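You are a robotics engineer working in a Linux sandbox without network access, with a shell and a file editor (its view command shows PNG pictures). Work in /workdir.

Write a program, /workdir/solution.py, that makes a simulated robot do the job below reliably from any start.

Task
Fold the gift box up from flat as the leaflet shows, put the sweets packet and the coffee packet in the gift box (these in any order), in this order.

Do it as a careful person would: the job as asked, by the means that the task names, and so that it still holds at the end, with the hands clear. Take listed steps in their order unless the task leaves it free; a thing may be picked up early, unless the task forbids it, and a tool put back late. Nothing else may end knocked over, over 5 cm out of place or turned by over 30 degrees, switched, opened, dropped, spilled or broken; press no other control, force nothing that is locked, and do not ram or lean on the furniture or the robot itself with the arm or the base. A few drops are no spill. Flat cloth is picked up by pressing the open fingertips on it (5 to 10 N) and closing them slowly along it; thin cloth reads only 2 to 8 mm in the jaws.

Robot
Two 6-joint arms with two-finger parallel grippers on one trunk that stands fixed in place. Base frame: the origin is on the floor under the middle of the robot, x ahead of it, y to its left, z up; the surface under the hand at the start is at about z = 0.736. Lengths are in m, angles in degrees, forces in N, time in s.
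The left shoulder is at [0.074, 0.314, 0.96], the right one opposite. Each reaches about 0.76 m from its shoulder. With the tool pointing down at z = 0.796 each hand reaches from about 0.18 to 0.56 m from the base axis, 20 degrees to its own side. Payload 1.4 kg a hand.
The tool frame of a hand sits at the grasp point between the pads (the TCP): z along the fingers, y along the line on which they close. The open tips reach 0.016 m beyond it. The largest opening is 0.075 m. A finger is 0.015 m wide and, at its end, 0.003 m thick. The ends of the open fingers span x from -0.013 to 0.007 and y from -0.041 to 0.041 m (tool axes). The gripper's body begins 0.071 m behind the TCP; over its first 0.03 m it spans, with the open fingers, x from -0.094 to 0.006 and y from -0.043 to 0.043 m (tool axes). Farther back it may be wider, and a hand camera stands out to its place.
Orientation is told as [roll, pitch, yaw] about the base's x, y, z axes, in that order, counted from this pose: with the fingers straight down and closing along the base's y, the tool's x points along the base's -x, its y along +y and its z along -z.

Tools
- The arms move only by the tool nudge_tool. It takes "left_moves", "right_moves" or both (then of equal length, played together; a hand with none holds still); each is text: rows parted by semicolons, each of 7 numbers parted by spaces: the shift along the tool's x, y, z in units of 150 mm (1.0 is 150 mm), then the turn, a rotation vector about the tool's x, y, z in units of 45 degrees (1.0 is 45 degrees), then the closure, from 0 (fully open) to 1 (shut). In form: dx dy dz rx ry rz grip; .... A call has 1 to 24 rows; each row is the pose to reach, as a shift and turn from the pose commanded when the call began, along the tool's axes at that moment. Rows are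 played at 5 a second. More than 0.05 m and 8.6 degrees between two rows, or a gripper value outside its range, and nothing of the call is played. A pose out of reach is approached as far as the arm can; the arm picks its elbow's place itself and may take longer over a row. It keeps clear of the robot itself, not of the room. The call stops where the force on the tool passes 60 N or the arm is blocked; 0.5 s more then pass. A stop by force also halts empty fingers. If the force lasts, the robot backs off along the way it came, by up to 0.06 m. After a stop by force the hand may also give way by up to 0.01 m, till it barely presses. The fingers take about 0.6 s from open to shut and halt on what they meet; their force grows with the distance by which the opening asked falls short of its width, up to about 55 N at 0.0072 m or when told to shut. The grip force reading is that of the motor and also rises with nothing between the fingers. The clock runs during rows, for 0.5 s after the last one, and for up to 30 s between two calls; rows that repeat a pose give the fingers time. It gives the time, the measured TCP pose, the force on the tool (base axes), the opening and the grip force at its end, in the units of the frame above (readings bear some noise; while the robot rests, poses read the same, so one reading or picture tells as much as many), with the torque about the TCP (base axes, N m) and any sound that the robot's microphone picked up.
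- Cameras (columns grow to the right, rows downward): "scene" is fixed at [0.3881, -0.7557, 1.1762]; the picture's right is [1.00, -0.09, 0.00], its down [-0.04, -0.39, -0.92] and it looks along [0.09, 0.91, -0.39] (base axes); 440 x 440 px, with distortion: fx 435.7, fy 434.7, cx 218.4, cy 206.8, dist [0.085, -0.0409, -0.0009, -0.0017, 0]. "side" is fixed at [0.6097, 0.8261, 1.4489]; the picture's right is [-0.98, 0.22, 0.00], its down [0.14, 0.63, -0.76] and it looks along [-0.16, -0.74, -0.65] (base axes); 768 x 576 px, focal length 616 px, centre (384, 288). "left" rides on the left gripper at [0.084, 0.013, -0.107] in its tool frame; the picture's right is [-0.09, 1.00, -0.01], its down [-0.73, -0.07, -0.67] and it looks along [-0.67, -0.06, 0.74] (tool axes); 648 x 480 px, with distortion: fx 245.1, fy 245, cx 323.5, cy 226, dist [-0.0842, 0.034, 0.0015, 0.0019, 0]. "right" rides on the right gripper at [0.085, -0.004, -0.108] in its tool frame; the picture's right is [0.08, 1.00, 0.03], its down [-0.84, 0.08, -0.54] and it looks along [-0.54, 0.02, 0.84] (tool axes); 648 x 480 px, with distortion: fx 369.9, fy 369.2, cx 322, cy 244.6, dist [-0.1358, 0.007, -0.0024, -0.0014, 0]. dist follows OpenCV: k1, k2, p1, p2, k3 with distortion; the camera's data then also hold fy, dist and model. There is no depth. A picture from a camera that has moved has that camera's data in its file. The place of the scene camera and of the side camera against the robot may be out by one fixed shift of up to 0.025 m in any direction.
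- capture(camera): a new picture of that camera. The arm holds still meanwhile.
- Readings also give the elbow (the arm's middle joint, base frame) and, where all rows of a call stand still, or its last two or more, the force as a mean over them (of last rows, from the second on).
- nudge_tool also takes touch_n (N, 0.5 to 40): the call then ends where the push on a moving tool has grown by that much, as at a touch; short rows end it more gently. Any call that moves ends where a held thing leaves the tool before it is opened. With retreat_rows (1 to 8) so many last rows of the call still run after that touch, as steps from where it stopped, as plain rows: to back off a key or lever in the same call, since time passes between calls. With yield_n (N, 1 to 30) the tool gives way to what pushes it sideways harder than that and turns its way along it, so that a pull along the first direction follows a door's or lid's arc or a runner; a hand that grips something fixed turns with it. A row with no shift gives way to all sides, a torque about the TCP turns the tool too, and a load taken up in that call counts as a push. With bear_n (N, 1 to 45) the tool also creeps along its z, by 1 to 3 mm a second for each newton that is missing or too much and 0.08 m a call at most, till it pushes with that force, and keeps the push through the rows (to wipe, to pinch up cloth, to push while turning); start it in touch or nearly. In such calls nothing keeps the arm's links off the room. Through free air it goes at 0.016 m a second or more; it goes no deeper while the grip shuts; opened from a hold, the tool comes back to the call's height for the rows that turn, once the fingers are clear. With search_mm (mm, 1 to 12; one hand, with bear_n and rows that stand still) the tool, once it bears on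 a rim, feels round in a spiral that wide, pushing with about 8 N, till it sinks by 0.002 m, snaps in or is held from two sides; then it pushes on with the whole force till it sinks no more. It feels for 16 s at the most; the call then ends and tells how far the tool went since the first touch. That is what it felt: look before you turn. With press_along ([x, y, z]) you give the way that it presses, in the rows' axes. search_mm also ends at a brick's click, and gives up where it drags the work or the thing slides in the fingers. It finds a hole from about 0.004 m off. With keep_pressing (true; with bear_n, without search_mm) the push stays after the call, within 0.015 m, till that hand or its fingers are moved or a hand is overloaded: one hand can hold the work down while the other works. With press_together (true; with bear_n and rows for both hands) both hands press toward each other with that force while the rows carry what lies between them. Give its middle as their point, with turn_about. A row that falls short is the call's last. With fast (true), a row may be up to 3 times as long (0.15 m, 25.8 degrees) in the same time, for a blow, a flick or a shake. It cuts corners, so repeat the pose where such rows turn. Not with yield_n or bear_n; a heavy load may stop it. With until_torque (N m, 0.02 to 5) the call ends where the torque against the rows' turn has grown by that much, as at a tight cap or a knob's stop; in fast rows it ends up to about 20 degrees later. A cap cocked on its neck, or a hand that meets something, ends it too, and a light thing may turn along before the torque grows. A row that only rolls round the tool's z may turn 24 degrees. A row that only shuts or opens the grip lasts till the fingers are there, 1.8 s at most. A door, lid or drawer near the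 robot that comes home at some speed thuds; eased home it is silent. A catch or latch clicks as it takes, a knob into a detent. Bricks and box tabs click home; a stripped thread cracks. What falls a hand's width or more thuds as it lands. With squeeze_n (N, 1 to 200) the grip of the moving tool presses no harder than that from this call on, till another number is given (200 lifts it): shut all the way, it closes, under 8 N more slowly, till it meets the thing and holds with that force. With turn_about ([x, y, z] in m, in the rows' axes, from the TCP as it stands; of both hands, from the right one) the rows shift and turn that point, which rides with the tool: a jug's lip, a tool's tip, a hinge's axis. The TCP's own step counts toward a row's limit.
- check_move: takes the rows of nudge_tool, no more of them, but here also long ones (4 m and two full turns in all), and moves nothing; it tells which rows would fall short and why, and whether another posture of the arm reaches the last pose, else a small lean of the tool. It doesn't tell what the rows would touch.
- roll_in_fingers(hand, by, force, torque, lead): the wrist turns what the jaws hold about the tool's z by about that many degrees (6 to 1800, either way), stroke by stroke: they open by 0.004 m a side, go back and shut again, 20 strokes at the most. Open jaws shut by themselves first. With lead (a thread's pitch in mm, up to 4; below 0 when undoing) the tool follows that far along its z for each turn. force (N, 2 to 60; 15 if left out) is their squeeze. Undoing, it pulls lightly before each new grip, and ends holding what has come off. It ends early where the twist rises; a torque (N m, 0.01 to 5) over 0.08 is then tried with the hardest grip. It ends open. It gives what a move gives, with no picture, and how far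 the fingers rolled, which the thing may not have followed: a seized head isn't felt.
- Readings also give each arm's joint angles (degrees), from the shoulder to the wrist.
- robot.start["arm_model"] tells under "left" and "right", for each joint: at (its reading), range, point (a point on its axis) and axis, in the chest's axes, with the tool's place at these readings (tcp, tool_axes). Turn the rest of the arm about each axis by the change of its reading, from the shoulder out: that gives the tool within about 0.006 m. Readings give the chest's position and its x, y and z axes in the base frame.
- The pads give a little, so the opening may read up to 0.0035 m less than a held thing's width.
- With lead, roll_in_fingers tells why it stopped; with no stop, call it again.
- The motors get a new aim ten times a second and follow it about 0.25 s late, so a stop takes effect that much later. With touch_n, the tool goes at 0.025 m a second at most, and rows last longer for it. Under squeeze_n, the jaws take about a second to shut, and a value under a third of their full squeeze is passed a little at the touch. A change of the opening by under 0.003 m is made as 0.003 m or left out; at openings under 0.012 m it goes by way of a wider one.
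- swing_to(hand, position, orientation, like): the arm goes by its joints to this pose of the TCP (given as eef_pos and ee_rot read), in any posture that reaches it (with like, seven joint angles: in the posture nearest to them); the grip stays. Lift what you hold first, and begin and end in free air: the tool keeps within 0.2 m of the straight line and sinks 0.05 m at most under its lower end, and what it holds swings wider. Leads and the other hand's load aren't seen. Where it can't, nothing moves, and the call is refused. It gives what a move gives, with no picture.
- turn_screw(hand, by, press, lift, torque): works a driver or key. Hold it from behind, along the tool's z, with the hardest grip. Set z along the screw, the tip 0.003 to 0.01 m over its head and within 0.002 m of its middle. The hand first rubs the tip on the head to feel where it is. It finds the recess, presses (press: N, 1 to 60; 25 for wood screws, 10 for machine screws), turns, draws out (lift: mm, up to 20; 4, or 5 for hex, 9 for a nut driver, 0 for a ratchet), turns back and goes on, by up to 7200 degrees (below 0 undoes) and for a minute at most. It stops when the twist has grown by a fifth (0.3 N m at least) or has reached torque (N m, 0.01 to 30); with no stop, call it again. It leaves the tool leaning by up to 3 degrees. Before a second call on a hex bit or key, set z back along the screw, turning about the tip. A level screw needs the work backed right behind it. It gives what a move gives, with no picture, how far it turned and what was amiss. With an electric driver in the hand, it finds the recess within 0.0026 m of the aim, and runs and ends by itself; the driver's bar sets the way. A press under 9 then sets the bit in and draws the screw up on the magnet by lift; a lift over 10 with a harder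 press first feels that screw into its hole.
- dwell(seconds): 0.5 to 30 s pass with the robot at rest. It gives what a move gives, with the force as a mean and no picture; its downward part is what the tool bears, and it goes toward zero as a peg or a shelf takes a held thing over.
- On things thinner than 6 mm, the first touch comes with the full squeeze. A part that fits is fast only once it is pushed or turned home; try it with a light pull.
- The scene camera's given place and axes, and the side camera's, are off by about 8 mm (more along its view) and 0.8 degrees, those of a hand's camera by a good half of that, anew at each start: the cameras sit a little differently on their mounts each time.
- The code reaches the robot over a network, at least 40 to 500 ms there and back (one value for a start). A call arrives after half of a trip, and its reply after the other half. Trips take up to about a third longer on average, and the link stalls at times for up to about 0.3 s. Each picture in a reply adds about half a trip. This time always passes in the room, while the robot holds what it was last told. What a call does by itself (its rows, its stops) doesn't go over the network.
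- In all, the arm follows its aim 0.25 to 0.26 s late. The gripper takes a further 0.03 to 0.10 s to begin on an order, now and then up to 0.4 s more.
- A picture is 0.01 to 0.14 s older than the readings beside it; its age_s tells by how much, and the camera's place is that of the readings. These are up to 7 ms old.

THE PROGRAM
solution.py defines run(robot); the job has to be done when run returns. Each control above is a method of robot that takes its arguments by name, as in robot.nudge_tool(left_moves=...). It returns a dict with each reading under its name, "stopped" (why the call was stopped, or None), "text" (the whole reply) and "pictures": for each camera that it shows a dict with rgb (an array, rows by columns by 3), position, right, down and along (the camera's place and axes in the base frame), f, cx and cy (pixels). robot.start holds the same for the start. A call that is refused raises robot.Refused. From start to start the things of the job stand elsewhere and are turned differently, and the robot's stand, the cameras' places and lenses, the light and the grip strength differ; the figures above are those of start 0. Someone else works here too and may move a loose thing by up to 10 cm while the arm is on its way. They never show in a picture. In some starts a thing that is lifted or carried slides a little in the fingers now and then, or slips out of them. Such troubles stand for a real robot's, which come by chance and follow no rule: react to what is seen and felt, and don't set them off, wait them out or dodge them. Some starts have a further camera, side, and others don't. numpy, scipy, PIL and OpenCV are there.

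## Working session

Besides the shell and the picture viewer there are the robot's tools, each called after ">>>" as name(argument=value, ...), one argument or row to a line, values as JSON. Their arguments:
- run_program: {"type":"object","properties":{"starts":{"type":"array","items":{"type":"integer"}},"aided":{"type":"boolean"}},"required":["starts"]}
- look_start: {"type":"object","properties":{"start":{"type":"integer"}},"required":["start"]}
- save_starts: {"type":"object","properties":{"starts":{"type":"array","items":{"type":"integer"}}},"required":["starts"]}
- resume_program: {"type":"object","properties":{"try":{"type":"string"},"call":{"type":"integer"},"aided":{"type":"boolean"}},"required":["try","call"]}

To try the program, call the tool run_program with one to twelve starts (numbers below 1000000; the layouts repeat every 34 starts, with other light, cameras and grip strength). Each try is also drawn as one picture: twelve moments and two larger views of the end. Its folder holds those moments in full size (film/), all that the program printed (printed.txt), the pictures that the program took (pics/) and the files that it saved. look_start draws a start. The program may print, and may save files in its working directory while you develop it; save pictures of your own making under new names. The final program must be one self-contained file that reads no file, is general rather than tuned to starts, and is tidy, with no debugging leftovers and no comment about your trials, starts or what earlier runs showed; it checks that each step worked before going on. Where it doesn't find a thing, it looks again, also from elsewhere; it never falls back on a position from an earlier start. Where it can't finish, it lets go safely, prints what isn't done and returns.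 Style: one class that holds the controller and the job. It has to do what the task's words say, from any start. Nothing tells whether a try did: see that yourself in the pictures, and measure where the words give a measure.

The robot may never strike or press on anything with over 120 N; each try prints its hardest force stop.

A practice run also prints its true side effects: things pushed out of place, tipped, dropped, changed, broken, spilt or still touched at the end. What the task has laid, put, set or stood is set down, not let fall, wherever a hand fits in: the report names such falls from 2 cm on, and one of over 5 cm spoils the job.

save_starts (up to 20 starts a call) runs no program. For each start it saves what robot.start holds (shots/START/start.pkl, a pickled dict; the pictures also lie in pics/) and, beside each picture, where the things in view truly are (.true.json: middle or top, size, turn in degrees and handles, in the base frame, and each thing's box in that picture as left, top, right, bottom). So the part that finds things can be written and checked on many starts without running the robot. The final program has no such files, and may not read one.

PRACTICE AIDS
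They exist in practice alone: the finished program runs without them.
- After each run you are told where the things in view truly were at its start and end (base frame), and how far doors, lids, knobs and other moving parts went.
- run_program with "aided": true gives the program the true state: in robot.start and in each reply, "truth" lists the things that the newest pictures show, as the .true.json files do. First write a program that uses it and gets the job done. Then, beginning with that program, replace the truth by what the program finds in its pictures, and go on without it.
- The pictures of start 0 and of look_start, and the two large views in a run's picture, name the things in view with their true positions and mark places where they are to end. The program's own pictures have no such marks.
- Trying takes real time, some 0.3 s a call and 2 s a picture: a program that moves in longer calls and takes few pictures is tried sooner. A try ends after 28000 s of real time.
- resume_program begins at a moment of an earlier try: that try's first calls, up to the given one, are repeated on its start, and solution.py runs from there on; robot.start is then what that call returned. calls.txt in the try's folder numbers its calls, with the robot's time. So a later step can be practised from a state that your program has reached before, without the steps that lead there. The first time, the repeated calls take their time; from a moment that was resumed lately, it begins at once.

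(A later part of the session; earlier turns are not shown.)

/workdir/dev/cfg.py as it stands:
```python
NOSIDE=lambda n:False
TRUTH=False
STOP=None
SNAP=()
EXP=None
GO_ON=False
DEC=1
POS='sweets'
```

```bash
cd /workdir && cmp solution.py tmp/cand_140.py && echo same && cp solution.py tmp/fallback_140.py && ls runs/140_start170 runs/140_start170/film && grep -n "^import\|^from\|^class\|^def run\|print(\|open(\|truth\|note(" solution.py; grep -n "#" solution.py; python3 -m pyflakes solution.py; for d in runs/140_*; do echo "$d: $(tr '\n' '|' < $d/printed.txt | cut -c1-260)"; done
```

```text
same
runs/140_start170:
calls.txt
film
film.png
pics
printed.txt
solution.py

runs/140_start170/film:
00_0s.png
01_59s.png
02_129s.png
03_189s.png
04_320s.png
05_410s.png
06_515s.png
07_603s.png
08_715s.png
09_791s.png
10_874s.png
11_898s.png
7:import re
8:from itertools import product
9:from types import SimpleNamespace
11:import cv2
12:import numpy as np
13:from scipy.spatial.transform import Rotation
242:class GiftBoxPacker:
1546:                    print(f"While letting go: {trouble}")
1560:                print(f"Setback with {goal}: {trouble}")
1604:            print("The box is folded and both packets are in it.")
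1607:            print(f"Stopped: {trouble}. Not done: " + ", ".join(step.__name__.replace("_", " ") for step in steps))
1610:def run(robot):
22:# The arms: what each joint yields to a load, and how far it trails its aim by friction.
34:# The blank: where its creases lie, and how far its flaps reach.
40:# Ways to pry a flat wall up, taken in turn after each slip: how far outside its edge the finger lands,
41:# how far the hand tilts toward that finger, and the effort, from 0 for ordinary card to 1 for stiff, slippery card.
269:    # ---------------------------------------------------------------- kinematics
373:    # ---------------------------------------------------------------- motion
524:    # ---------------------------------------------------------------- the estimate
600:    # ---------------------------------------------------------------- pictures
859:    # ---------------------------------------------------------------- looking
981:    # ---------------------------------------------------------------- making room
1035:    # ---------------------------------------------------------------- the packets
1187:    # ---------------------------------------------------------------- the long walls
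1391:    # ---------------------------------------------------------------- the ears and the ends
1524:    # ---------------------------------------------------------------- the job
runs/140_start170: The box is folded and both packets are in it.|
runs/140_start171: The box is folded and both packets are in it.|
runs/140_start172: Setback with raising the long walls: the wall has slipped out of the jaws|The box is folded and both packets are in it.|
runs/140_start173: Setback with raising the long walls: the wall has slipped out of the jaws|Setback with raising the long walls: stopped in row 16 (left hand): the force on the tool passed its limit at 60 N (the readings are from after the stop); the commanded pose is now the m
runs/140_start174: The box is folded and both packets are in it.|
runs/140_start175: The box is folded and both packets are in it.|
runs/140_start176: Setback with packing the packets: the sweets packet is not in the jaws|The box is folded and both packets are in it.|
runs/140_start177: Setback with raising the long walls: the wall has slipped out of the jaws|The box is folded and both packets are in it.|
runs/140_start178: The box is folded and both packets are in it.|
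runs/140_start179: The box is folded and both packets are in it.|
runs/140_start188: The box is folded and both packets are in it.|
runs/140_start193: The box is folded and both packets are in it.|
python3.13: No module named pyflakes
```

View /workdir/runs/140_start176/film.png

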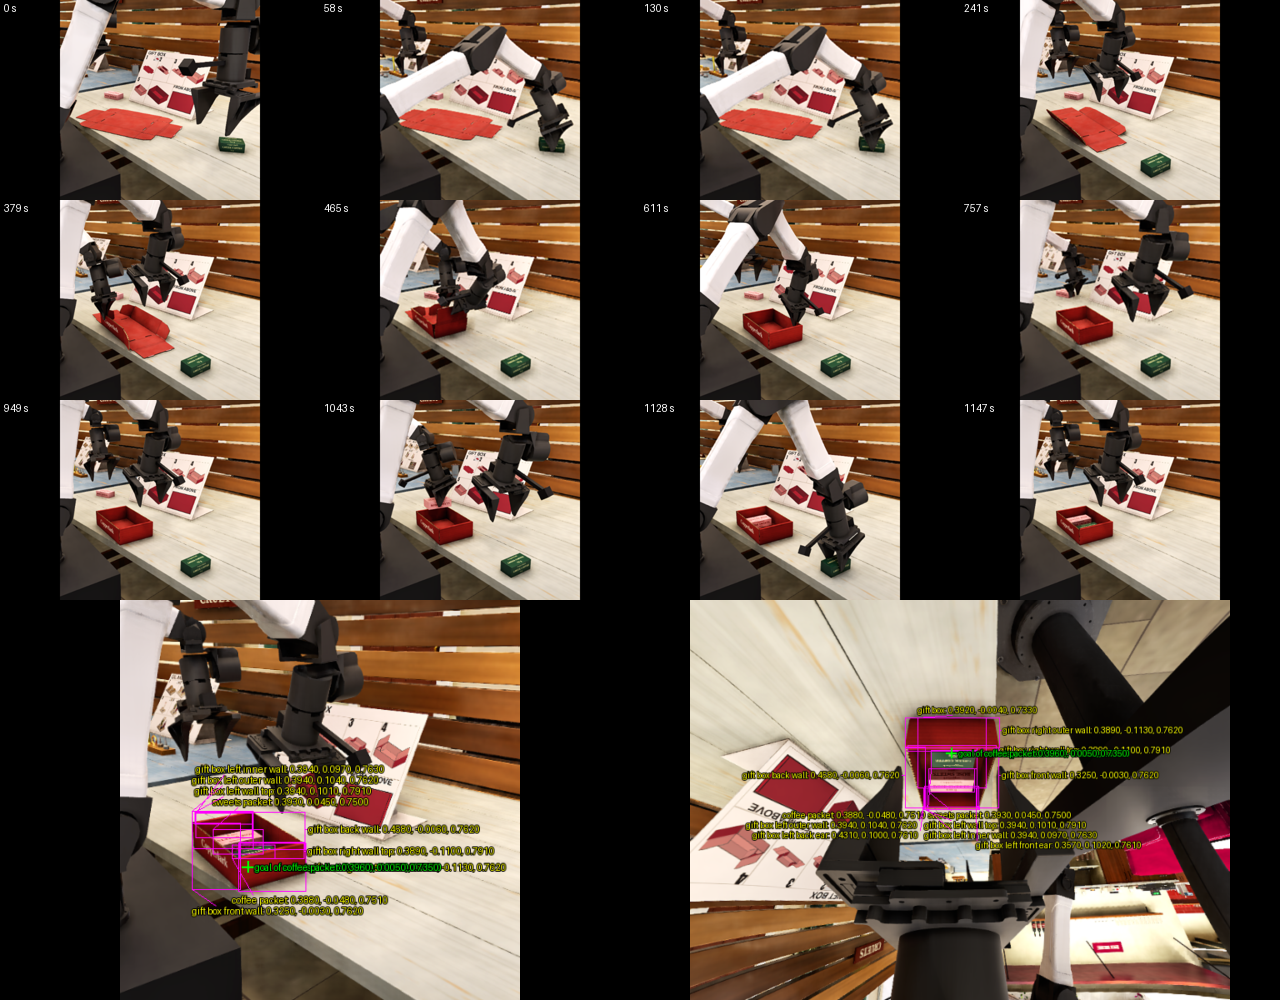

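```bash
cd /workdir && cat dev/calls.sh; grep -n "" runs/140_start176/calls.txt | sed -n '1p;400p' | cut -c1-400; awk '/squeeze_n.{0,4}1[,}) ]|squeeze_n.{0,4}1$/{c++; if(!s)s=NR; l=NR; next} {if(s){print s"-"l; s=0}}' runs/140_start176/calls.txt | tr '\n' ' '; ls runs/140_start176/pics | tail -70 | tr '\n' ' '
```

```text
#!/bin/bash
awk -v a=$2 -v b=$3 '$1>=a&&$1<=b{printf "%s:%s%s ", $1,$2,($4=="capture"?"C":($4=="swing_to"?"S":""))}' /workdir/runs/$1/calls.txt; echo
1:1 0.8 s swing_to
400:400 610.9 s nudge_tool
458_scene.json 458_scene.png 459_side.json 459_side.png 460_left.json 460_left.png 461_right.json 461_right.png 465_left.json 465_left.png 698_scene.json 698_scene.png 699_side.json 699_side.png 700_left.json 700_left.png 701_right.json 701_right.png 705_left.json 705_left.png 767_scene.json 767_scene.png 768_side.json 768_side.png 769_left.json 769_left.png 770_right.json 770_right.png 773_scene.json 773_scene.png 774_side.json 774_side.png 775_left.json 775_left.png 776_right.json 776_right.png 783_scene.json 783_scene.png 784_side.json 784_side.png 785_left.json 785_left.png 786_right.json 786_right.png 790_right.json 790_right.png 841_scene.json 841_scene.png 842_side.json 842_side.png 843_left.json 843_left.png 844_right.json 844_right.png 847_scene.json 847_scene.png 848_side.json 848_side.png 849_left.json 849_left.png 850_right.json 850_right.png 857_scene.json 857_scene.png 858_side.json 858_side.png 859_left.json 859_left.png 860_right.json 860_right.png 
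```

```bash
cd /workdir && dev/calls.sh 140_start176 458 480; dev/calls.sh 140_start176 685 712;  dev/calls.sh 140_start176 760 770; python3 -c "
import cv2,numpy as np
I=[cv2.imread(f'runs/140_start176/pics/{n}.png') for n in ('465_left','705_left','769_left','859_left')]
cv2.imwrite('tmp/m.png',np.vstack([np.hstack(I[:2]),np.hstack(I[2:])]))"; cat dev/res.py; cat dev/exp.py | head -80
```

```text
458:690.3 459:692.1 460:693.3 461:694.4 462:695.6 463:696.8 464:698.0 465:699.2 466:700.4 467:701.5 468:702.8 469:704.0 470:705.3 471:706.5 472:707.7 473:708.9 474:710.1 475:711.3 476:712.5 477:713.7 478:714.9 479:716.6 480:717.8 
685:985.9 686:987.6 687:988.8 688:990.0 689:991.4 690:992.6 691:993.7 692:995.1 693:996.3 694:997.5 695:998.7 696:999.9 697:1001.1 698:1002.3 699:1003.6 700:1004.8 701:1006.0 702:1007.4 703:1008.6 704:1009.8 705:1011.0 706:1012.2 707:1013.4 708:1014.5 709:1015.8 710:1016.9 711:1018.1 712:1019.3 
760:1078.0 761:1079.2 762:1080.6 763:1081.8 764:1083.0 765:1084.2 766:1085.4 767:1087.1 768:1088.3 769:1090.0 770:1091.2 
"""res.py RUN K: prepare resuming from snapshot K"""
import sys,pickle; sys.path.insert(0,'/workdir/dev')
run,k=sys.argv[1],int(sys.argv[2]); f=open(f'/workdir/runs/{run}/states.pkl','rb'); S=pickle.load(f)
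if isinstance(S,list): S=S[k][1]
else:
    for _ in range(k): S=pickle.load(f)
pickle.dump(S,open('/workdir/tmp/state.pkl','wb')); t=S['reading']['time']
L=[l.split() for l in open(f'/workdir/runs/{run}/calls.txt') if l[0].isdigit()]
print('time',t,[l for l in L if abs(float(l[1])-t)<0.35 and 'capture' not in l])
from prog import *
import cfg
def pry(s,side,wall,S=13,F=13,F0=0,top=29,tilt=2,p2=43,y=45,tag='',S2=None,dr=2,stop=14,p1=32,Fp=0,gap=0,dF=0,hold=3):
    A=lambda:s.true_angles()['wall',wall]
    M=lambda:f"m{(s.true_place()+s.err-s.place())[0]:.0f}"
    G=lambda:f"g{s.read(side,'grasp_force'):.0f}"
    def C():
        force,torque=(s.read(side,n)@s.read_pose(side)[:3,:3] for n in('force','wrist_torque'))
        return side*wall*(1000*torque-np.cross(TIP,force))[0]/min(force[2],-10)
    base=across(side,0)
    def be(gap, lean, push, press, opening=OPEN):
        return s.at((wall * (125 + gap), side * y, 0), rot(wall * lean * Y) @ base, opening, (-wall * push, 0, -press), fingertip(side * wall, opening))
    landed=be(6,6,0,3)
    s.travel({side: raised(landed, 30)})
    s.move(side, raised(landed,10), step=10, free=True)
    s.move(side, landed, be(-3,6,2,3), step=4, hold=1)
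    o=f'{SIDE_NAME[side][0]}{wall} {tag}: {M()} a{A():.1f}'
    s.move(side, changed(be(gap, tilt, Fp, p1), point=TIP), step=4, force_step=6,hold=1); o+=f' c{C():.0f}'
    s.move(side, s.aim(side,opening=45,force=be(0,0,F0,p1).force), hold=hold, squeeze_n=S); w=s.width(side)
    o+=f" {M()} w{w:.0f}c{C():.0f}{G()} |"
    rolls = [s.at((wall*(124-w),side*y,CARD),rot(-wall*roll*Y)@base,45,force=(-wall*(F+dF*roll),0,-p2),point=fingertip(-side*wall,w)) for roll in np.arange(0, top+.1, dr)]
    for i in range(len(rolls)):
        s.move(side,rolls[i],**({'squeeze_n':S2} if S2 and i>0 else {}))
        o+=f" {s.width(side):.0f}:{A():.0f}{G()}"
        if s.width(side)<50 or A()>stop: break
    o+=' '+M()
    s.move(side,raised(rolls[i//2], 0), turn_step=5)
    s.move(side,raised(s.aim(side), 3), force_step=8)
    s.grip(side, OPEN,squeeze_n=200); s.rise(side,35)
    s.state[SLOT['box']]=s.true_place()+s.err
    s.log(o+f" rest{A():.1f}")
def variants(s):
    side,wall=RIGHT,NEAR
    s.stand_aside(-side)
    for v in cfg.V:
        if v=='swap': side=-side; s.stand_aside(-side); continue
        pry(s,side,wall,tag=v,**eval(f'dict({v})'))

def crush(s):
    s.prepare()
    type(s).grip=lambda s,side,o,**k: None
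    for name in PACKETS:
        side=s.pick_up(name); H=SIDE_NAME[side]; W=s.th[name+' packet']['size'][1]*1e3; o=[]; z0=s.th[name+' packet']['centre'][2]
        def go(w,n=2,**k):
            r=s.reading=s.robot.nudge_tool(**{H+'_moves':";".join([f"0 0 0 0 0 0 {1-w/75:.5f}"]*n)},**k); s.arms[side].opening=w
            if r['stopped']: o.append('STOP')
            if 'crack' in r['text']: o.append('CRACK'+st()); raise KeyError
        g=lambda:float(s.read(side,'grasp_force'))
        st=lambda:f"{W-s.width(side):.1f}@{g():.1f}"
        p=s.packets[name].copy()
        try:
            go(W+11); n=0
            for i in range(12):
                go(s.width(side)-3,squeeze_n=2); a=s.width(side)-3; go(a)
                o.append(f"{W-a:.1f}>"+st() if g()>0.4 else f"{W-s.width(side):.1f}")
                if g()>1:
                    n+=1
                    try:
                        s.bring(name,side,[(p,16),(p+(0,side*45,0),16),(p,16)]); s.robot.capture(camera=H); t=s.th[name+' packet']
                        o.append(f"[z{(t['centre'][2]-z0)*1e3:.0f} t{t['tilt']} {st()}]")
                        s.bring(name,side,[(p,-1)],step=5,hold=1)
                    except RuntimeError as e: o.append('ERR'); s.move(side,s.grasp(side,p))
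                if n>=3: break
                go(a+5)
            for sq in [5,8,12,16,20,25,30,40]: go(75); o.append(f's{sq}'); go(0,3,squeeze_n=sq); o.append(st())
        except KeyError: pass
        s.log('RAMP',name,W,*o)
        try: go(75,squeeze_n=200)
        except KeyError: pass
        s.arms[side].opening=OPEN; s.carried=None; s.rise(side,90)

def gentle(s):
    s.prepare()
    for name in PACKETS:
        for i in range(3):
            try:
                s.firmness[name]=(2.9,3.8,3.8)[i]
                side=s.pick_up(name); H=SIDE_NAME[side]; p=s.packets[name].copy(); z0=s.th[name+' packet']['centre'][2]; o=f"{s.th[name+' packet']['size'][1]*1e3-s.width(side):.1f}@{s.squeeze(side)}"
                s.bring(name,side,[(p,10),(p+(0,side*60,0),10),(p+(0,side*60,0),78),(p,78)]); s.robot.capture(camera=H); t=s.th[name+' packet']
                s.log('LIFT',name,o,f"z{(t['centre'][2]-z0)*1e3:.0f} t{t['tilt']} g{s.squeeze(side)}")
```

View /workdir/tmp/m.png

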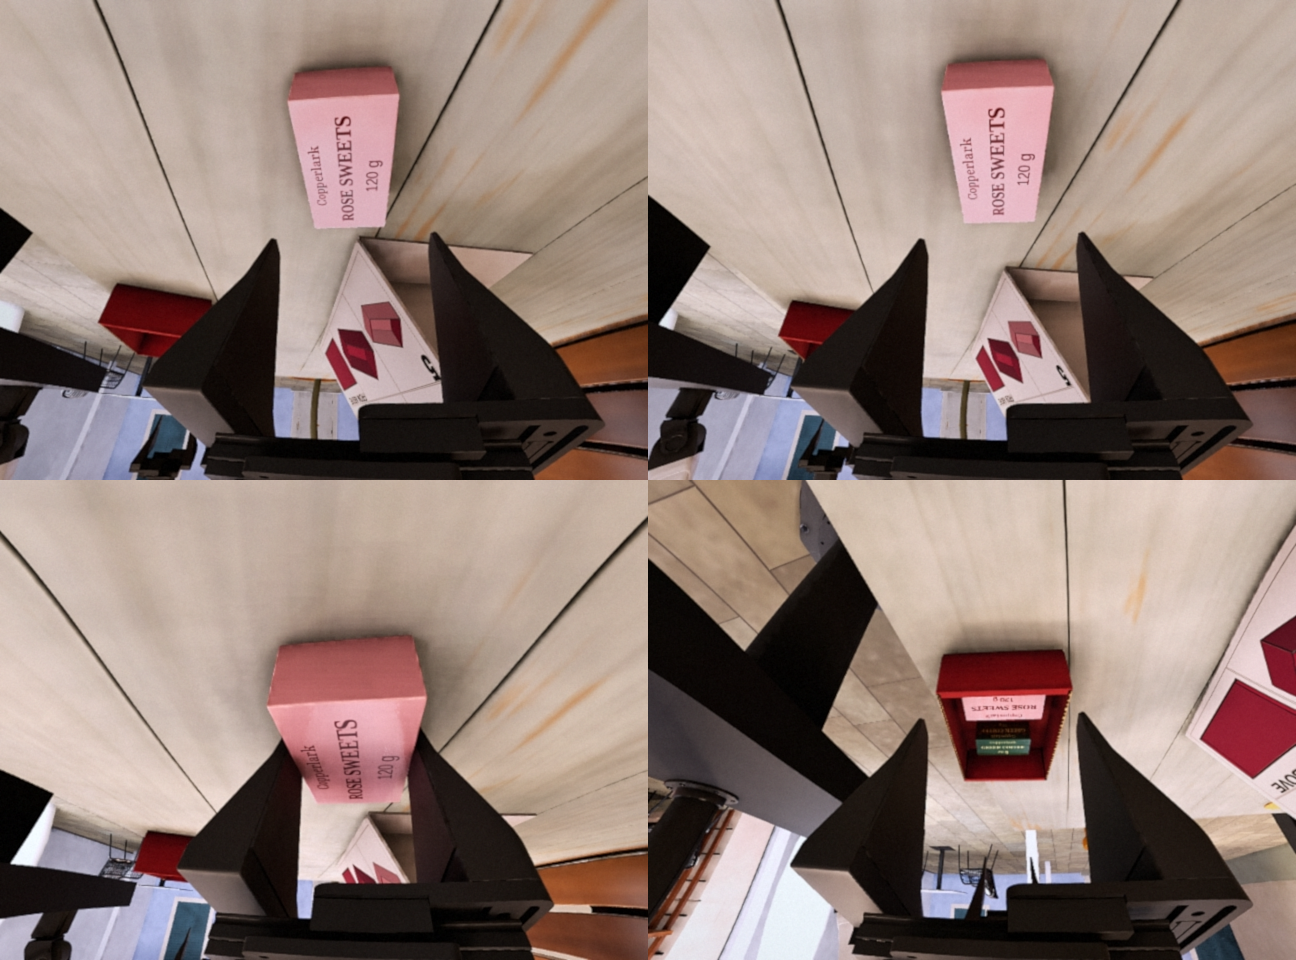

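>>> run_program(
  starts=[180,181,182,183,184,185,186,187,189,190,191,192],
)

```text
start 180: the program ran to its end; ended at 1006 s after 667 calls; force stops 0; side effects: none; picture: runs/141_start180/film.png
truly, at the start (base frame, m): gift box middle [0.431, -0.025, 0.747], turned -32.0 degrees; sweets packet middle [0.373, 0.372, 0.761], turned 62.0 degrees; gift box inside top [0.433, -0.021, 0.749], turned -32.0 degrees; coffee packet middle [0.383, -0.257, 0.762], turned 35.0 degrees; gift box left back ear middle [0.368, 0.127, 0.747], turned to 0.0 degrees (shut 90.0, open 0.0); gift box left wall top middle [0.288, 0.067, 0.747], turned to 0.0 degrees (shut 90.0, open 0.0); gift box left inner wall middle [0.261, 0.084, 0.747], turned to 0.0 degrees (shut 90.0, open 0.0); gift box left outer wall middle [0.315, 0.049, 0.747], turned to 0.0 degrees (shut 90.0, open 0.0); gift box back wall middle [0.483, 0.056, 0.747], turned to 0.0 degrees (shut 90.0, open 0.0); gift box left front ear middle [0.267, -0.032, 0.747], turned to 0.0 degrees (shut 90.0, open 0.0); gift box front wall middle [0.38, -0.105, 0.747], turned to 0.0 degrees (shut 90.0, open 0.0); gift box right back ear middle [0.596, -0.017, 0.747], turned to 0.0 degrees (shut 90.0, open 0.0); gift box right outer wall middle [0.547, -0.098, 0.747], turned to 0.0 degrees (shut 90.0, open 0.0); gift box right front ear middle [0.494, -0.176, 0.747], turned to 0.0 degrees (shut 90.0, open 0.0); gift box right wall top middle [0.575, -0.116, 0.747], turned to 0.0 degrees (shut 90.0, open 0.0); leaflet middle [0.774, 0.12, 0.878], turned -72.0 degrees
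truly, at the end (base frame, m): gift box middle [0.393, 0.0, 0.747], turned -89.0 degrees; sweets packet middle [0.384, 0.046, 0.764], turned 1.0 degrees; gift box inside top [0.397, 0.0, 0.749], turned -89.0 degrees; coffee packet middle [0.393, -0.048, 0.765], turned 1.0 degrees; gift box right wall top middle [0.394, -0.105, 0.805], turned to 87.1 degrees (shut 90.0, open 0.0); gift box left wall top middle [0.392, 0.105, 0.805], turned to 93.1 degrees (shut 90.0, open 0.0); gift box right outer wall middle [0.394, -0.109, 0.776], turned to 89.5 degrees (shut 90.0, open 0.0); gift box right inner wall middle [0.394, -0.101, 0.777], turned to 92.2 degrees (shut 90.0, open 0.0); gift box left outer wall middle [0.392, 0.109, 0.776], turned to 89.5 degrees (shut 90.0, open 0.0); gift box right back ear middle [0.431, -0.105, 0.775], turned to 89.6 degrees (shut 90.0, open 0.0); gift box right front ear middle [0.357, -0.105, 0.775], turned to 89.6 degrees (shut 90.0, open 0.0); gift box left inner wall middle [0.392, 0.101, 0.776], turned to 86.2 degrees (shut 90.0, open 0.0); gift box left front ear middle [0.355, 0.105, 0.775], turned to 89.6 degrees (shut 90.0, open 0.0); gift box left back ear middle [0.429, 0.105, 0.775], turned to 89.6 degrees (shut 90.0, open 0.0); gift box back wall middle [0.46, 0.001, 0.776], turned to 89.4 degrees (shut 90.0, open 0.0); gift box front wall middle [0.326, -0.001, 0.776], turned to 89.5 degrees (shut 90.0, open 0.0)
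truly, parts that move: gift box left back ear turns from 90 (shut) to 0 (open) degrees: 0 at the start, 0 to 159.9 on the way, 89.6 at the end; gift box left wall top turns from 90 (shut) to 0 (open) degrees: 0 at the start, 0 to 98.3 on the way, 93.1 at the end; gift box left inner wall turns from 90 (shut) to 0 (open) degrees: 0 at the start, 0 to 100.7 on the way, 86.2 at the end; gift box left outer wall turns from 90 (shut) to 0 (open) degrees: 0 at the start, -0.1 to 90.4 on the way, 89.5 at the end; gift box back wall turns from 90 (shut) to 0 (open) degrees: 0 at the start, 0 to 113.3 on the way, 89.4 at the end; gift box left front ear turns from 90 (shut) to 0 (open) degrees: 0 at the start, -27.7 to 149.3 on the way, 89.6 at the end; gift box front wall turns from 90 (shut) to 0 (open) degrees: 0 at the start, 0 to 148.3 on the way, 89.5 at the end; gift box right back ear turns from 90 (shut) to 0 (open) degrees: 0 at the start, 0 to 155.5 on the way, 89.6 at the end
Setback with packing the packets: the sweets packet has slipped out
The box is folded and both packets are in it.

start 181: the program ran to its end; ended at 964 s after 537 calls; force stops 0; side effects: none; picture: runs/141_start181/film.png
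truly, at the start (base frame, m): gift box middle [0.369, -0.134, 0.736], turned 64.0 degrees; sweets packet middle [0.308, 0.24, 0.75], turned -121.0 degrees; gift box inside top [0.365, -0.132, 0.737], turned 64.0 degrees; coffee packet middle [0.34, -0.505, 0.752], turned 122.0 degrees; gift box right back ear middle [0.344, 0.028, 0.736], turned to 0.0 degrees (shut 90.0, open 0.0); gift box back wall middle [0.283, -0.092, 0.736], turned to 0.0 degrees (shut 90.0, open 0.0); gift box right outer wall middle [0.43, -0.011, 0.736], turned to 0.0 degrees (shut 90.0, open 0.0); gift box right wall top middle [0.444, 0.018, 0.736], turned to 0.0 degrees (shut 90.0, open 0.0); gift box right inner wall middle [0.458, 0.047, 0.736], turned to 0.0 degrees (shut 90.0, open 0.0); gift box left inner wall middle [0.279, -0.315, 0.736], turned to 0.0 degrees (shut 90.0, open 0.0); gift box right front ear middle [0.513, -0.055, 0.736], turned to 0.0 degrees (shut 90.0, open 0.0); gift box left back ear middle [0.224, -0.213, 0.736], turned to 0.0 degrees (shut 90.0, open 0.0); gift box left wall top middle [0.293, -0.286, 0.736], turned to 0.0 degrees (shut 90.0, open 0.0); gift box front wall middle [0.454, -0.176, 0.736], turned to 0.0 degrees (shut 90.0, open 0.0); gift box left outer wall middle [0.308, -0.257, 0.736], turned to 0.0 degrees (shut 90.0, open 0.0); gift box left front ear middle [0.393, -0.297, 0.736], turned to 0.0 degrees (shut 90.0, open 0.0)
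truly, at the end (base frame, m): gift box middle [0.391, -0.007, 0.736], turned 90.0 degrees; sweets packet middle [0.381, 0.038, 0.753], turned -180.0 degrees; gift box inside top [0.387, -0.007, 0.737], turned 90.0 degrees; coffee packet middle [0.385, -0.053, 0.755], turned -179.0 degrees; gift box left wall top middle [0.391, -0.112, 0.794], turned to 89.8 degrees (shut 90.0, open 0.0); gift box right wall top middle [0.39, 0.099, 0.794], turned to 90.2 degrees (shut 90.0, open 0.0); gift box left outer wall middle [0.391, -0.115, 0.765], turned to 89.5 degrees (shut 90.0, open 0.0); gift box left inner wall middle [0.391, -0.108, 0.765], turned to 89.5 degrees (shut 90.0, open 0.0); gift box right outer wall middle [0.39, 0.102, 0.765], turned to 89.5 degrees (shut 90.0, open 0.0); gift box left back ear middle [0.354, -0.112, 0.764], turned to 89.6 degrees (shut 90.0, open 0.0); gift box left front ear middle [0.428, -0.112, 0.764], turned to 89.6 degrees (shut 90.0, open 0.0); gift box right inner wall middle [0.39, 0.095, 0.765], turned to 89.1 degrees (shut 90.0, open 0.0); gift box right front ear middle [0.427, 0.099, 0.764], turned to 89.6 degrees (shut 90.0, open 0.0); gift box right back ear middle [0.353, 0.098, 0.764], turned to 89.6 degrees (shut 90.0, open 0.0); gift box back wall middle [0.324, -0.007, 0.765], turned to 89.4 degrees (shut 90.0, open 0.0); gift box front wall middle [0.458, -0.006, 0.765], turned to 89.3 degrees (shut 90.0, open 0.0)
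truly, parts that move: gift box right back ear turns from 90 (shut) to 0 (open) degrees: 0 at the start, -26.2 to 149.1 on the way, 89.6 at the end; gift box back wall turns from 90 (shut) to 0 (open) degrees: 0 at the start, 0 to 147.8 on the way, 89.4 at the end; gift box right outer wall turns from 90 (shut) to 0 (open) degrees: 0 at the start, 0 to 90.4 on the way, 89.5 at the end; gift box right wall top turns from 90 (shut) to 0 (open) degrees: 0 at the start, 0 to 98.8 on the way, 90.2 at the end; gift box right inner wall turns from 90 (shut) to 0 (open) degrees: 0 at the start, 0 to 99.9 on the way, 89.1 at the end; gift box left inner wall turns from 90 (shut) to 0 (open) degrees: 0 at the start, 0 to 105.8 on the way, 89.5 at the end; gift box right front ear turns from 90 (shut) to 0 (open) degrees: 0 at the start, 0 to 161 on the way, 89.6 at the end; gift box left back ear turns from 90 (shut) to 0 (open) degrees: 0 at the start, -26.2 to 148.8 on the way, 89.6 at the end
The box is folded and both packets are in it.

start 182: the program ran to its end; ended at 1053 s after 683 calls; force stops 0; side effects: none; picture: runs/141_start182/film.png
truly, at the start (base frame, m): gift box middle [0.429, -0.135, 0.736], turned -115.0 degrees; sweets packet middle [0.39, 0.258, 0.748], turned -81.0 degrees; gift box inside top [0.432, -0.137, 0.737], turned -115.0 degrees; coffee packet middle [0.4, -0.447, 0.753], turned -7.0 degrees; gift box right inner wall middle [0.342, -0.317, 0.736], turned to 0.0 degrees (shut 90.0, open 0.0); gift box right wall top middle [0.356, -0.288, 0.736], turned to 0.0 degrees (shut 90.0, open 0.0); gift box right outer wall middle [0.37, -0.259, 0.736], turned to 0.0 degrees (shut 90.0, open 0.0); gift box right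 back ear middle [0.456, -0.297, 0.736], turned to 0.0 degrees (shut 90.0, open 0.0); gift box right front ear middle [0.286, -0.216, 0.736], turned to 0.0 degrees (shut 90.0, open 0.0)
truly, at the end (base frame, m): gift box middle [0.392, -0.005, 0.736], turned -90.0 degrees; sweets packet middle [0.388, 0.041, 0.751], turned 0.0 degrees; gift box inside top [0.396, -0.005, 0.737], turned -90.0 degrees; coffee packet middle [0.387, -0.051, 0.756], turned 0.0 degrees; gift box right wall top middle [0.392, -0.11, 0.794], turned to 89.9 degrees (shut 90.0, open 0.0); gift box left wall top middle [0.393, 0.101, 0.794], turned to 89.1 degrees (shut 90.0, open 0.0); gift box right outer wall middle [0.392, -0.113, 0.765], turned to 89.5 degrees (shut 90.0, open 0.0); gift box left outer wall middle [0.393, 0.104, 0.765], turned to 89.5 degrees (shut 90.0, open 0.0); gift box right inner wall middle [0.392, -0.106, 0.765], turned to 89.4 degrees (shut 90.0, open 0.0); gift box left inner wall middle [0.393, 0.097, 0.766], turned to 90.2 degrees (shut 90.0, open 0.0); gift box right front ear middle [0.355, -0.11, 0.764], turned to 89.6 degrees (shut 90.0, open 0.0); gift box right back ear middle [0.429, -0.11, 0.764], turned to 89.6 degrees (shut 90.0, open 0.0); gift box left back ear middle [0.431, 0.1, 0.764], turned to 89.6 degrees (shut 90.0, open 0.0); gift box left front ear middle [0.356, 0.101, 0.764], turned to 89.6 degrees (shut 90.0, open 0.0); gift box front wall middle [0.326, -0.004, 0.765], turned to 89.4 degrees (shut 90.0, open 0.0); gift box back wall middle [0.459, -0.005, 0.765], turned to 89.0 degrees (shut 90.0, open 0.0)
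truly, parts that move: gift box right inner wall turns from 90 (shut) to 0 (open) degrees: 0 at the start, 0 to 110.4 on the way, 89.4 at the end; gift box right wall top turns from 90 (shut) to 0 (open) degrees: 0 at the start, 0 to 99.3 on the way, 89.9 at the end; gift box right outer wall turns from 90 (shut) to 0 (open) degrees: 0 at the start, 0 to 90.4 on the way, 89.5 at the end; gift box right back ear turns from 90 (shut) to 0 (open) degrees: 0 at the start, 0 to 154 on the way, 89.6 at the end; gift box right front ear turns from 90 (shut) to 0 (open) degrees: 0 at the start, -37 to 146.6 on the way, 89.6 at the end; gift box left front ear turns from 90 (shut) to 0 (open) degrees: 0 at the start, -37 to 145.4 on the way, 89.6 at the end; gift box front wall turns from 90 (shut) to 0 (open) degrees: 0 at the start, 0 to 150.8 on the way, 89.4 at the end; gift box left outer wall turns from 90 (shut) to 0 (open) degrees: 0 at the start, 0 to 90.4 on the way, 89.5 at the end
The box is folded and both packets are in it.

start 183: the program ran to its end; ended at 960 s after 639 calls; force stops 0; side effects: none; picture: runs/141_start183/film.png
truly, at the start (base frame, m): gift box middle [0.413, 0.05, 0.75], turned -40.0 degrees; sweets packet middle [0.377, 0.351, 0.765], turned -178.0 degrees; gift box inside top [0.416, 0.053, 0.752], turned -40.0 degrees; coffee packet middle [0.428, -0.286, 0.767], turned 20.0 degrees; gift box front wall middle [0.351, -0.023, 0.75], turned to 0.0 degrees (shut 90.0, open 0.0); gift box left outer wall middle [0.309, 0.139, 0.75], turned to 0.0 degrees (shut 90.0, open 0.0); gift box left wall top middle [0.284, 0.16, 0.75], turned to 0.0 degrees (shut 90.0, open 0.0); gift box left inner wall middle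 [0.26, 0.181, 0.75], turned to 0.0 degrees (shut 90.0, open 0.0); gift box right front ear middle [0.455, -0.109, 0.75], turned to 0.0 degrees (shut 90.0, open 0.0); gift box left back ear middle [0.372, 0.209, 0.75], turned to 0.0 degrees (shut 90.0, open 0.0); gift box left front ear middle [0.25, 0.066, 0.75], turned to 0.0 degrees (shut 90.0, open 0.0); gift box back wall middle [0.475, 0.123, 0.75], turned to 0.0 degrees (shut 90.0, open 0.0); gift box right outer wall middle [0.518, -0.039, 0.75], turned to 0.0 degrees (shut 90.0, open 0.0); gift box right wall top middle [0.543, -0.06, 0.75], turned to 0.0 degrees (shut 90.0, open 0.0); gift box right inner wall middle [0.567, -0.08, 0.75], turned to 0.0 degrees (shut 90.0, open 0.0); gift box right back ear middle [0.577, 0.035, 0.75], turned to 0.0 degrees (shut 90.0, open 0.0)
truly, at the end (base frame, m): gift box middle [0.378, -0.011, 0.75], turned -92.0 degrees; sweets packet middle [0.374, 0.037, 0.768], turned 178.0 degrees; coffee packet middle [0.372, -0.055, 0.77], turned -4.0 degrees; gift box right wall top middle [0.374, -0.116, 0.808], turned to 88.7 degrees (shut 90.0, open 0.0); gift box left wall top middle [0.383, 0.094, 0.809], turned to 84.2 degrees (shut 90.0, open 0.0); gift box right outer wall middle [0.374, -0.12, 0.779], turned to 89.5 degrees (shut 90.0, open 0.0); gift box left outer wall middle [0.383, 0.097, 0.779], turned to 89.5 degrees (shut 90.0, open 0.0); gift box right inner wall middle [0.374, -0.112, 0.78], turned to 90.6 degrees (shut 90.0, open 0.0); gift box left inner wall middle [0.382, 0.09, 0.78], turned to 95.1 degrees (shut 90.0, open 0.0); gift box right back ear middle [0.411, -0.118, 0.778], turned to 89.6 degrees (shut 90.0, open 0.0); gift box right front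 ear middle [0.337, -0.115, 0.778], turned to 89.6 degrees (shut 90.0, open 0.0); gift box left front ear middle [0.346, 0.095, 0.778], turned to 89.6 degrees (shut 90.0, open 0.0); gift box left back ear middle [0.42, 0.093, 0.778], turned to 89.6 degrees (shut 90.0, open 0.0); gift box back wall middle [0.445, -0.014, 0.779], turned to 89.2 degrees (shut 90.0, open 0.0); gift box front wall middle [0.312, -0.008, 0.779], turned to 89.5 degrees (shut 90.0, open 0.0); leaflet middle [0.798, 0.183, 0.881], turned -65.0 degrees
truly, parts that move: gift box front wall turns from 90 (shut) to 0 (open) degrees: 0 at the start, 0 to 148.5 on the way, 89.5 at the end; gift box left outer wall turns from 90 (shut) to 0 (open) degrees: 0 at the start, -0.1 to 90.4 on the way, 89.5 at the end; gift box left wall top turns from 90 (shut) to 0 (open) degrees: 0 at the start, 0 to 98.9 on the way, 84.2 at the end; gift box left inner wall turns from 90 (shut) to 0 (open) degrees: 0 at the start, 0 to 106.3 on the way, 95.1 at the end; gift box right front ear turns from 90 (shut) to 0 (open) degrees: 0 at the start, -27.7 to 150.2 on the way, 89.6 at the end; gift box left back ear turns from 90 (shut) to 0 (open) degrees: 0 at the start, 0 to 158 on the way, 89.6 at the end; gift box left front ear turns from 90 (shut) to 0 (open) degrees: 0 at the start, -27.7 to 148.8 on the way, 89.6 at the end; gift box back wall turns from 90 (shut) to 0 (open) degrees: 0 at the start, 0 to 112.2 on the way, 89.2 at the end
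The box is folded and both packets are in it.

start 184: the program ran to its end; ended at 970 s after 681 calls; force stops 0; side effects: none; picture: runs/141_start184/film.png
truly, at the start (base frame, m): gift box middle [0.437, 0.045, 0.75], turned -106.0 degrees; sweets packet middle [0.256, 0.36, 0.763], turned -143.0 degrees; gift box inside top [0.441, 0.044, 0.752], turned -106.0 degrees; coffee packet middle [0.495, -0.343, 0.766], turned -29.0 degrees; gift box right front ear middle [0.31, -0.059, 0.75], turned to 0.0 degrees (shut 90.0, open 0.0); gift box front wall middle [0.345, 0.071, 0.75], turned to 0.0 degrees (shut 90.0, open 0.0); gift box right inner wall middle [0.383, -0.149, 0.75], turned to 0.0 degrees (shut 90.0, open 0.0); gift box right wall top middle [0.391, -0.118, 0.75], turned to 0.0 degrees (shut 90.0, open 0.0); gift box right outer wall middle [0.4, -0.087, 0.75], turned to 0.0 degrees (shut 90.0, open 0.0); gift box left front ear middle [0.383, 0.201, 0.75], turned to 0.0 degrees (shut 90.0, open 0.0); gift box left outer wall middle [0.474, 0.178, 0.75], turned to 0.0 degrees (shut 90.0, open 0.0); gift box right back ear middle [0.492, -0.11, 0.75], turned to 0.0 degrees (shut 90.0, open 0.0); gift box left wall top middle [0.483, 0.209, 0.75], turned to 0.0 degrees (shut 90.0, open 0.0); gift box left inner wall middle [0.492, 0.24, 0.75], turned to 0.0 degrees (shut 90.0, open 0.0); gift box back wall middle [0.529, 0.02, 0.75], turned to 0.0 degrees (shut 90.0, open 0.0); gift box left back ear middle [0.564, 0.15, 0.75], turned to 0.0 degrees (shut 90.0, open 0.0)
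truly, at the end (base frame, m): gift box middle [0.398, 0.0, 0.75], turned -90.0 degrees; sweets packet middle [0.395, 0.044, 0.766], turned 179.0 degrees; gift box inside top [0.402, 0.0, 0.752], turned -90.0 degrees; coffee packet middle [0.394, -0.044, 0.769], turned 0.0 degrees; gift box right wall top middle [0.398, -0.105, 0.808], turned to 91.3 degrees (shut 90.0, open 0.0); gift box left wall top middle [0.398, 0.106, 0.808], turned to 87.8 degrees (shut 90.0, open 0.0); gift box right outer wall middle [0.398, -0.108, 0.78], turned to 89.5 degrees (shut 90.0, open 0.0); gift box left outer wall middle [0.398, 0.109, 0.78], turned to 89.5 degrees (shut 90.0, open 0.0); gift box right inner wall middle [0.398, -0.101, 0.78], turned to 88.0 degrees (shut 90.0, open 0.0); gift box left inner wall middle [0.398, 0.102, 0.78], turned to 91.5 degrees (shut 90.0, open 0.0); gift box right back ear middle [0.435, -0.105, 0.779], turned to 89.6 degrees (shut 90.0, open 0.0); gift box right front ear middle [0.361, -0.105, 0.778], turned to 89.6 degrees (shut 90.0, open 0.0); gift box left back ear middle [0.435, 0.106, 0.779], turned to 89.6 degrees (shut 90.0, open 0.0); gift box left front ear middle [0.361, 0.106, 0.778], turned to 89.6 degrees (shut 90.0, open 0.0); gift box back wall middle [0.465, 0.0, 0.779], turned to 89.1 degrees (shut 90.0, open 0.0); gift box front wall middle [0.331, 0.0, 0.779], turned to 89.4 degrees (shut 90.0, open 0.0)
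truly, parts that move: gift box right front ear turns from 90 (shut) to 0 (open) degrees: 0 at the start, -25 to 143.2 on the way, 89.6 at the end; gift box front wall turns from 90 (shut) to 0 (open) degrees: 0 at the start, 0 to 147.2 on the way, 89.4 at the end; gift box right inner wall turns from 90 (shut) to 0 (open) degrees: 0 at the start, 0 to 101.1 on the way, 88 at the end; gift box right wall top turns from 90 (shut) to 0 (open) degrees: 0 at the start, 0 to 99.1 on the way, 91.3 at the end; gift box right outer wall turns from 90 (shut) to 0 (open) degrees: 0 at the start, 0 to 90.5 on the way, 89.5 at the end; gift box left front ear turns from 90 (shut) to 0 (open) degrees: 0 at the start, -25 to 147 on the way, 89.6 at the end; gift box left outer wall turns from 90 (shut) to 0 (open) degrees: 0 at the start, 0 to 90.3 on the way, 89.5 at the end; gift box right back ear turns from 90 (shut) to 0 (open) degrees: 0 at the start, 0 to 155.9 on the way, 89.6 at the end
The box is folded and both packets are in it.

start 185: the program ran to its end; ended at 920 s after 609 calls; force stops 0; side effects: none; picture: runs/141_start185/film.png
truly, at the start (base frame, m): gift box middle [0.338, -0.063, 0.747], turned 111.0 degrees; sweets packet middle [0.514, 0.316, 0.76], turned -108.0 degrees; gift box inside top [0.334, -0.065, 0.748], turned 111.0 degrees; coffee packet middle [0.379, -0.345, 0.761], turned -175.0 degrees; gift box right wall top middle [0.278, 0.095, 0.747], turned to 0.0 degrees (shut 90.0, open 0.0); gift box right inner wall middle [0.266, 0.125, 0.747], turned to 0.0 degrees (shut 90.0, open 0.0); gift box right outer wall middle [0.289, 0.065, 0.747], turned to 0.0 degrees (shut 90.0, open 0.0); gift box right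 front ear middle [0.378, 0.096, 0.747], turned to 0.0 degrees (shut 90.0, open 0.0); gift box left back ear middle [0.298, -0.223, 0.747], turned to 0.0 degrees (shut 90.0, open 0.0); gift box left outer wall middle [0.387, -0.192, 0.747], turned to 0.0 degrees (shut 90.0, open 0.0); gift box left wall top middle [0.398, -0.222, 0.747], turned to 0.0 degrees (shut 90.0, open 0.0); gift box left inner wall middle [0.409, -0.252, 0.747], turned to 0.0 degrees (shut 90.0, open 0.0); gift box right back ear middle [0.202, 0.029, 0.747], turned to 0.0 degrees (shut 90.0, open 0.0); gift box back wall middle [0.248, -0.097, 0.747], turned to 0.0 degrees (shut 90.0, open 0.0); gift box front wall middle [0.427, -0.029, 0.747], turned to 0.0 degrees (shut 90.0, open 0.0); gift box left front ear middle [0.474, -0.156, 0.747], turned to 0.0 degrees (shut 90.0, open 0.0)
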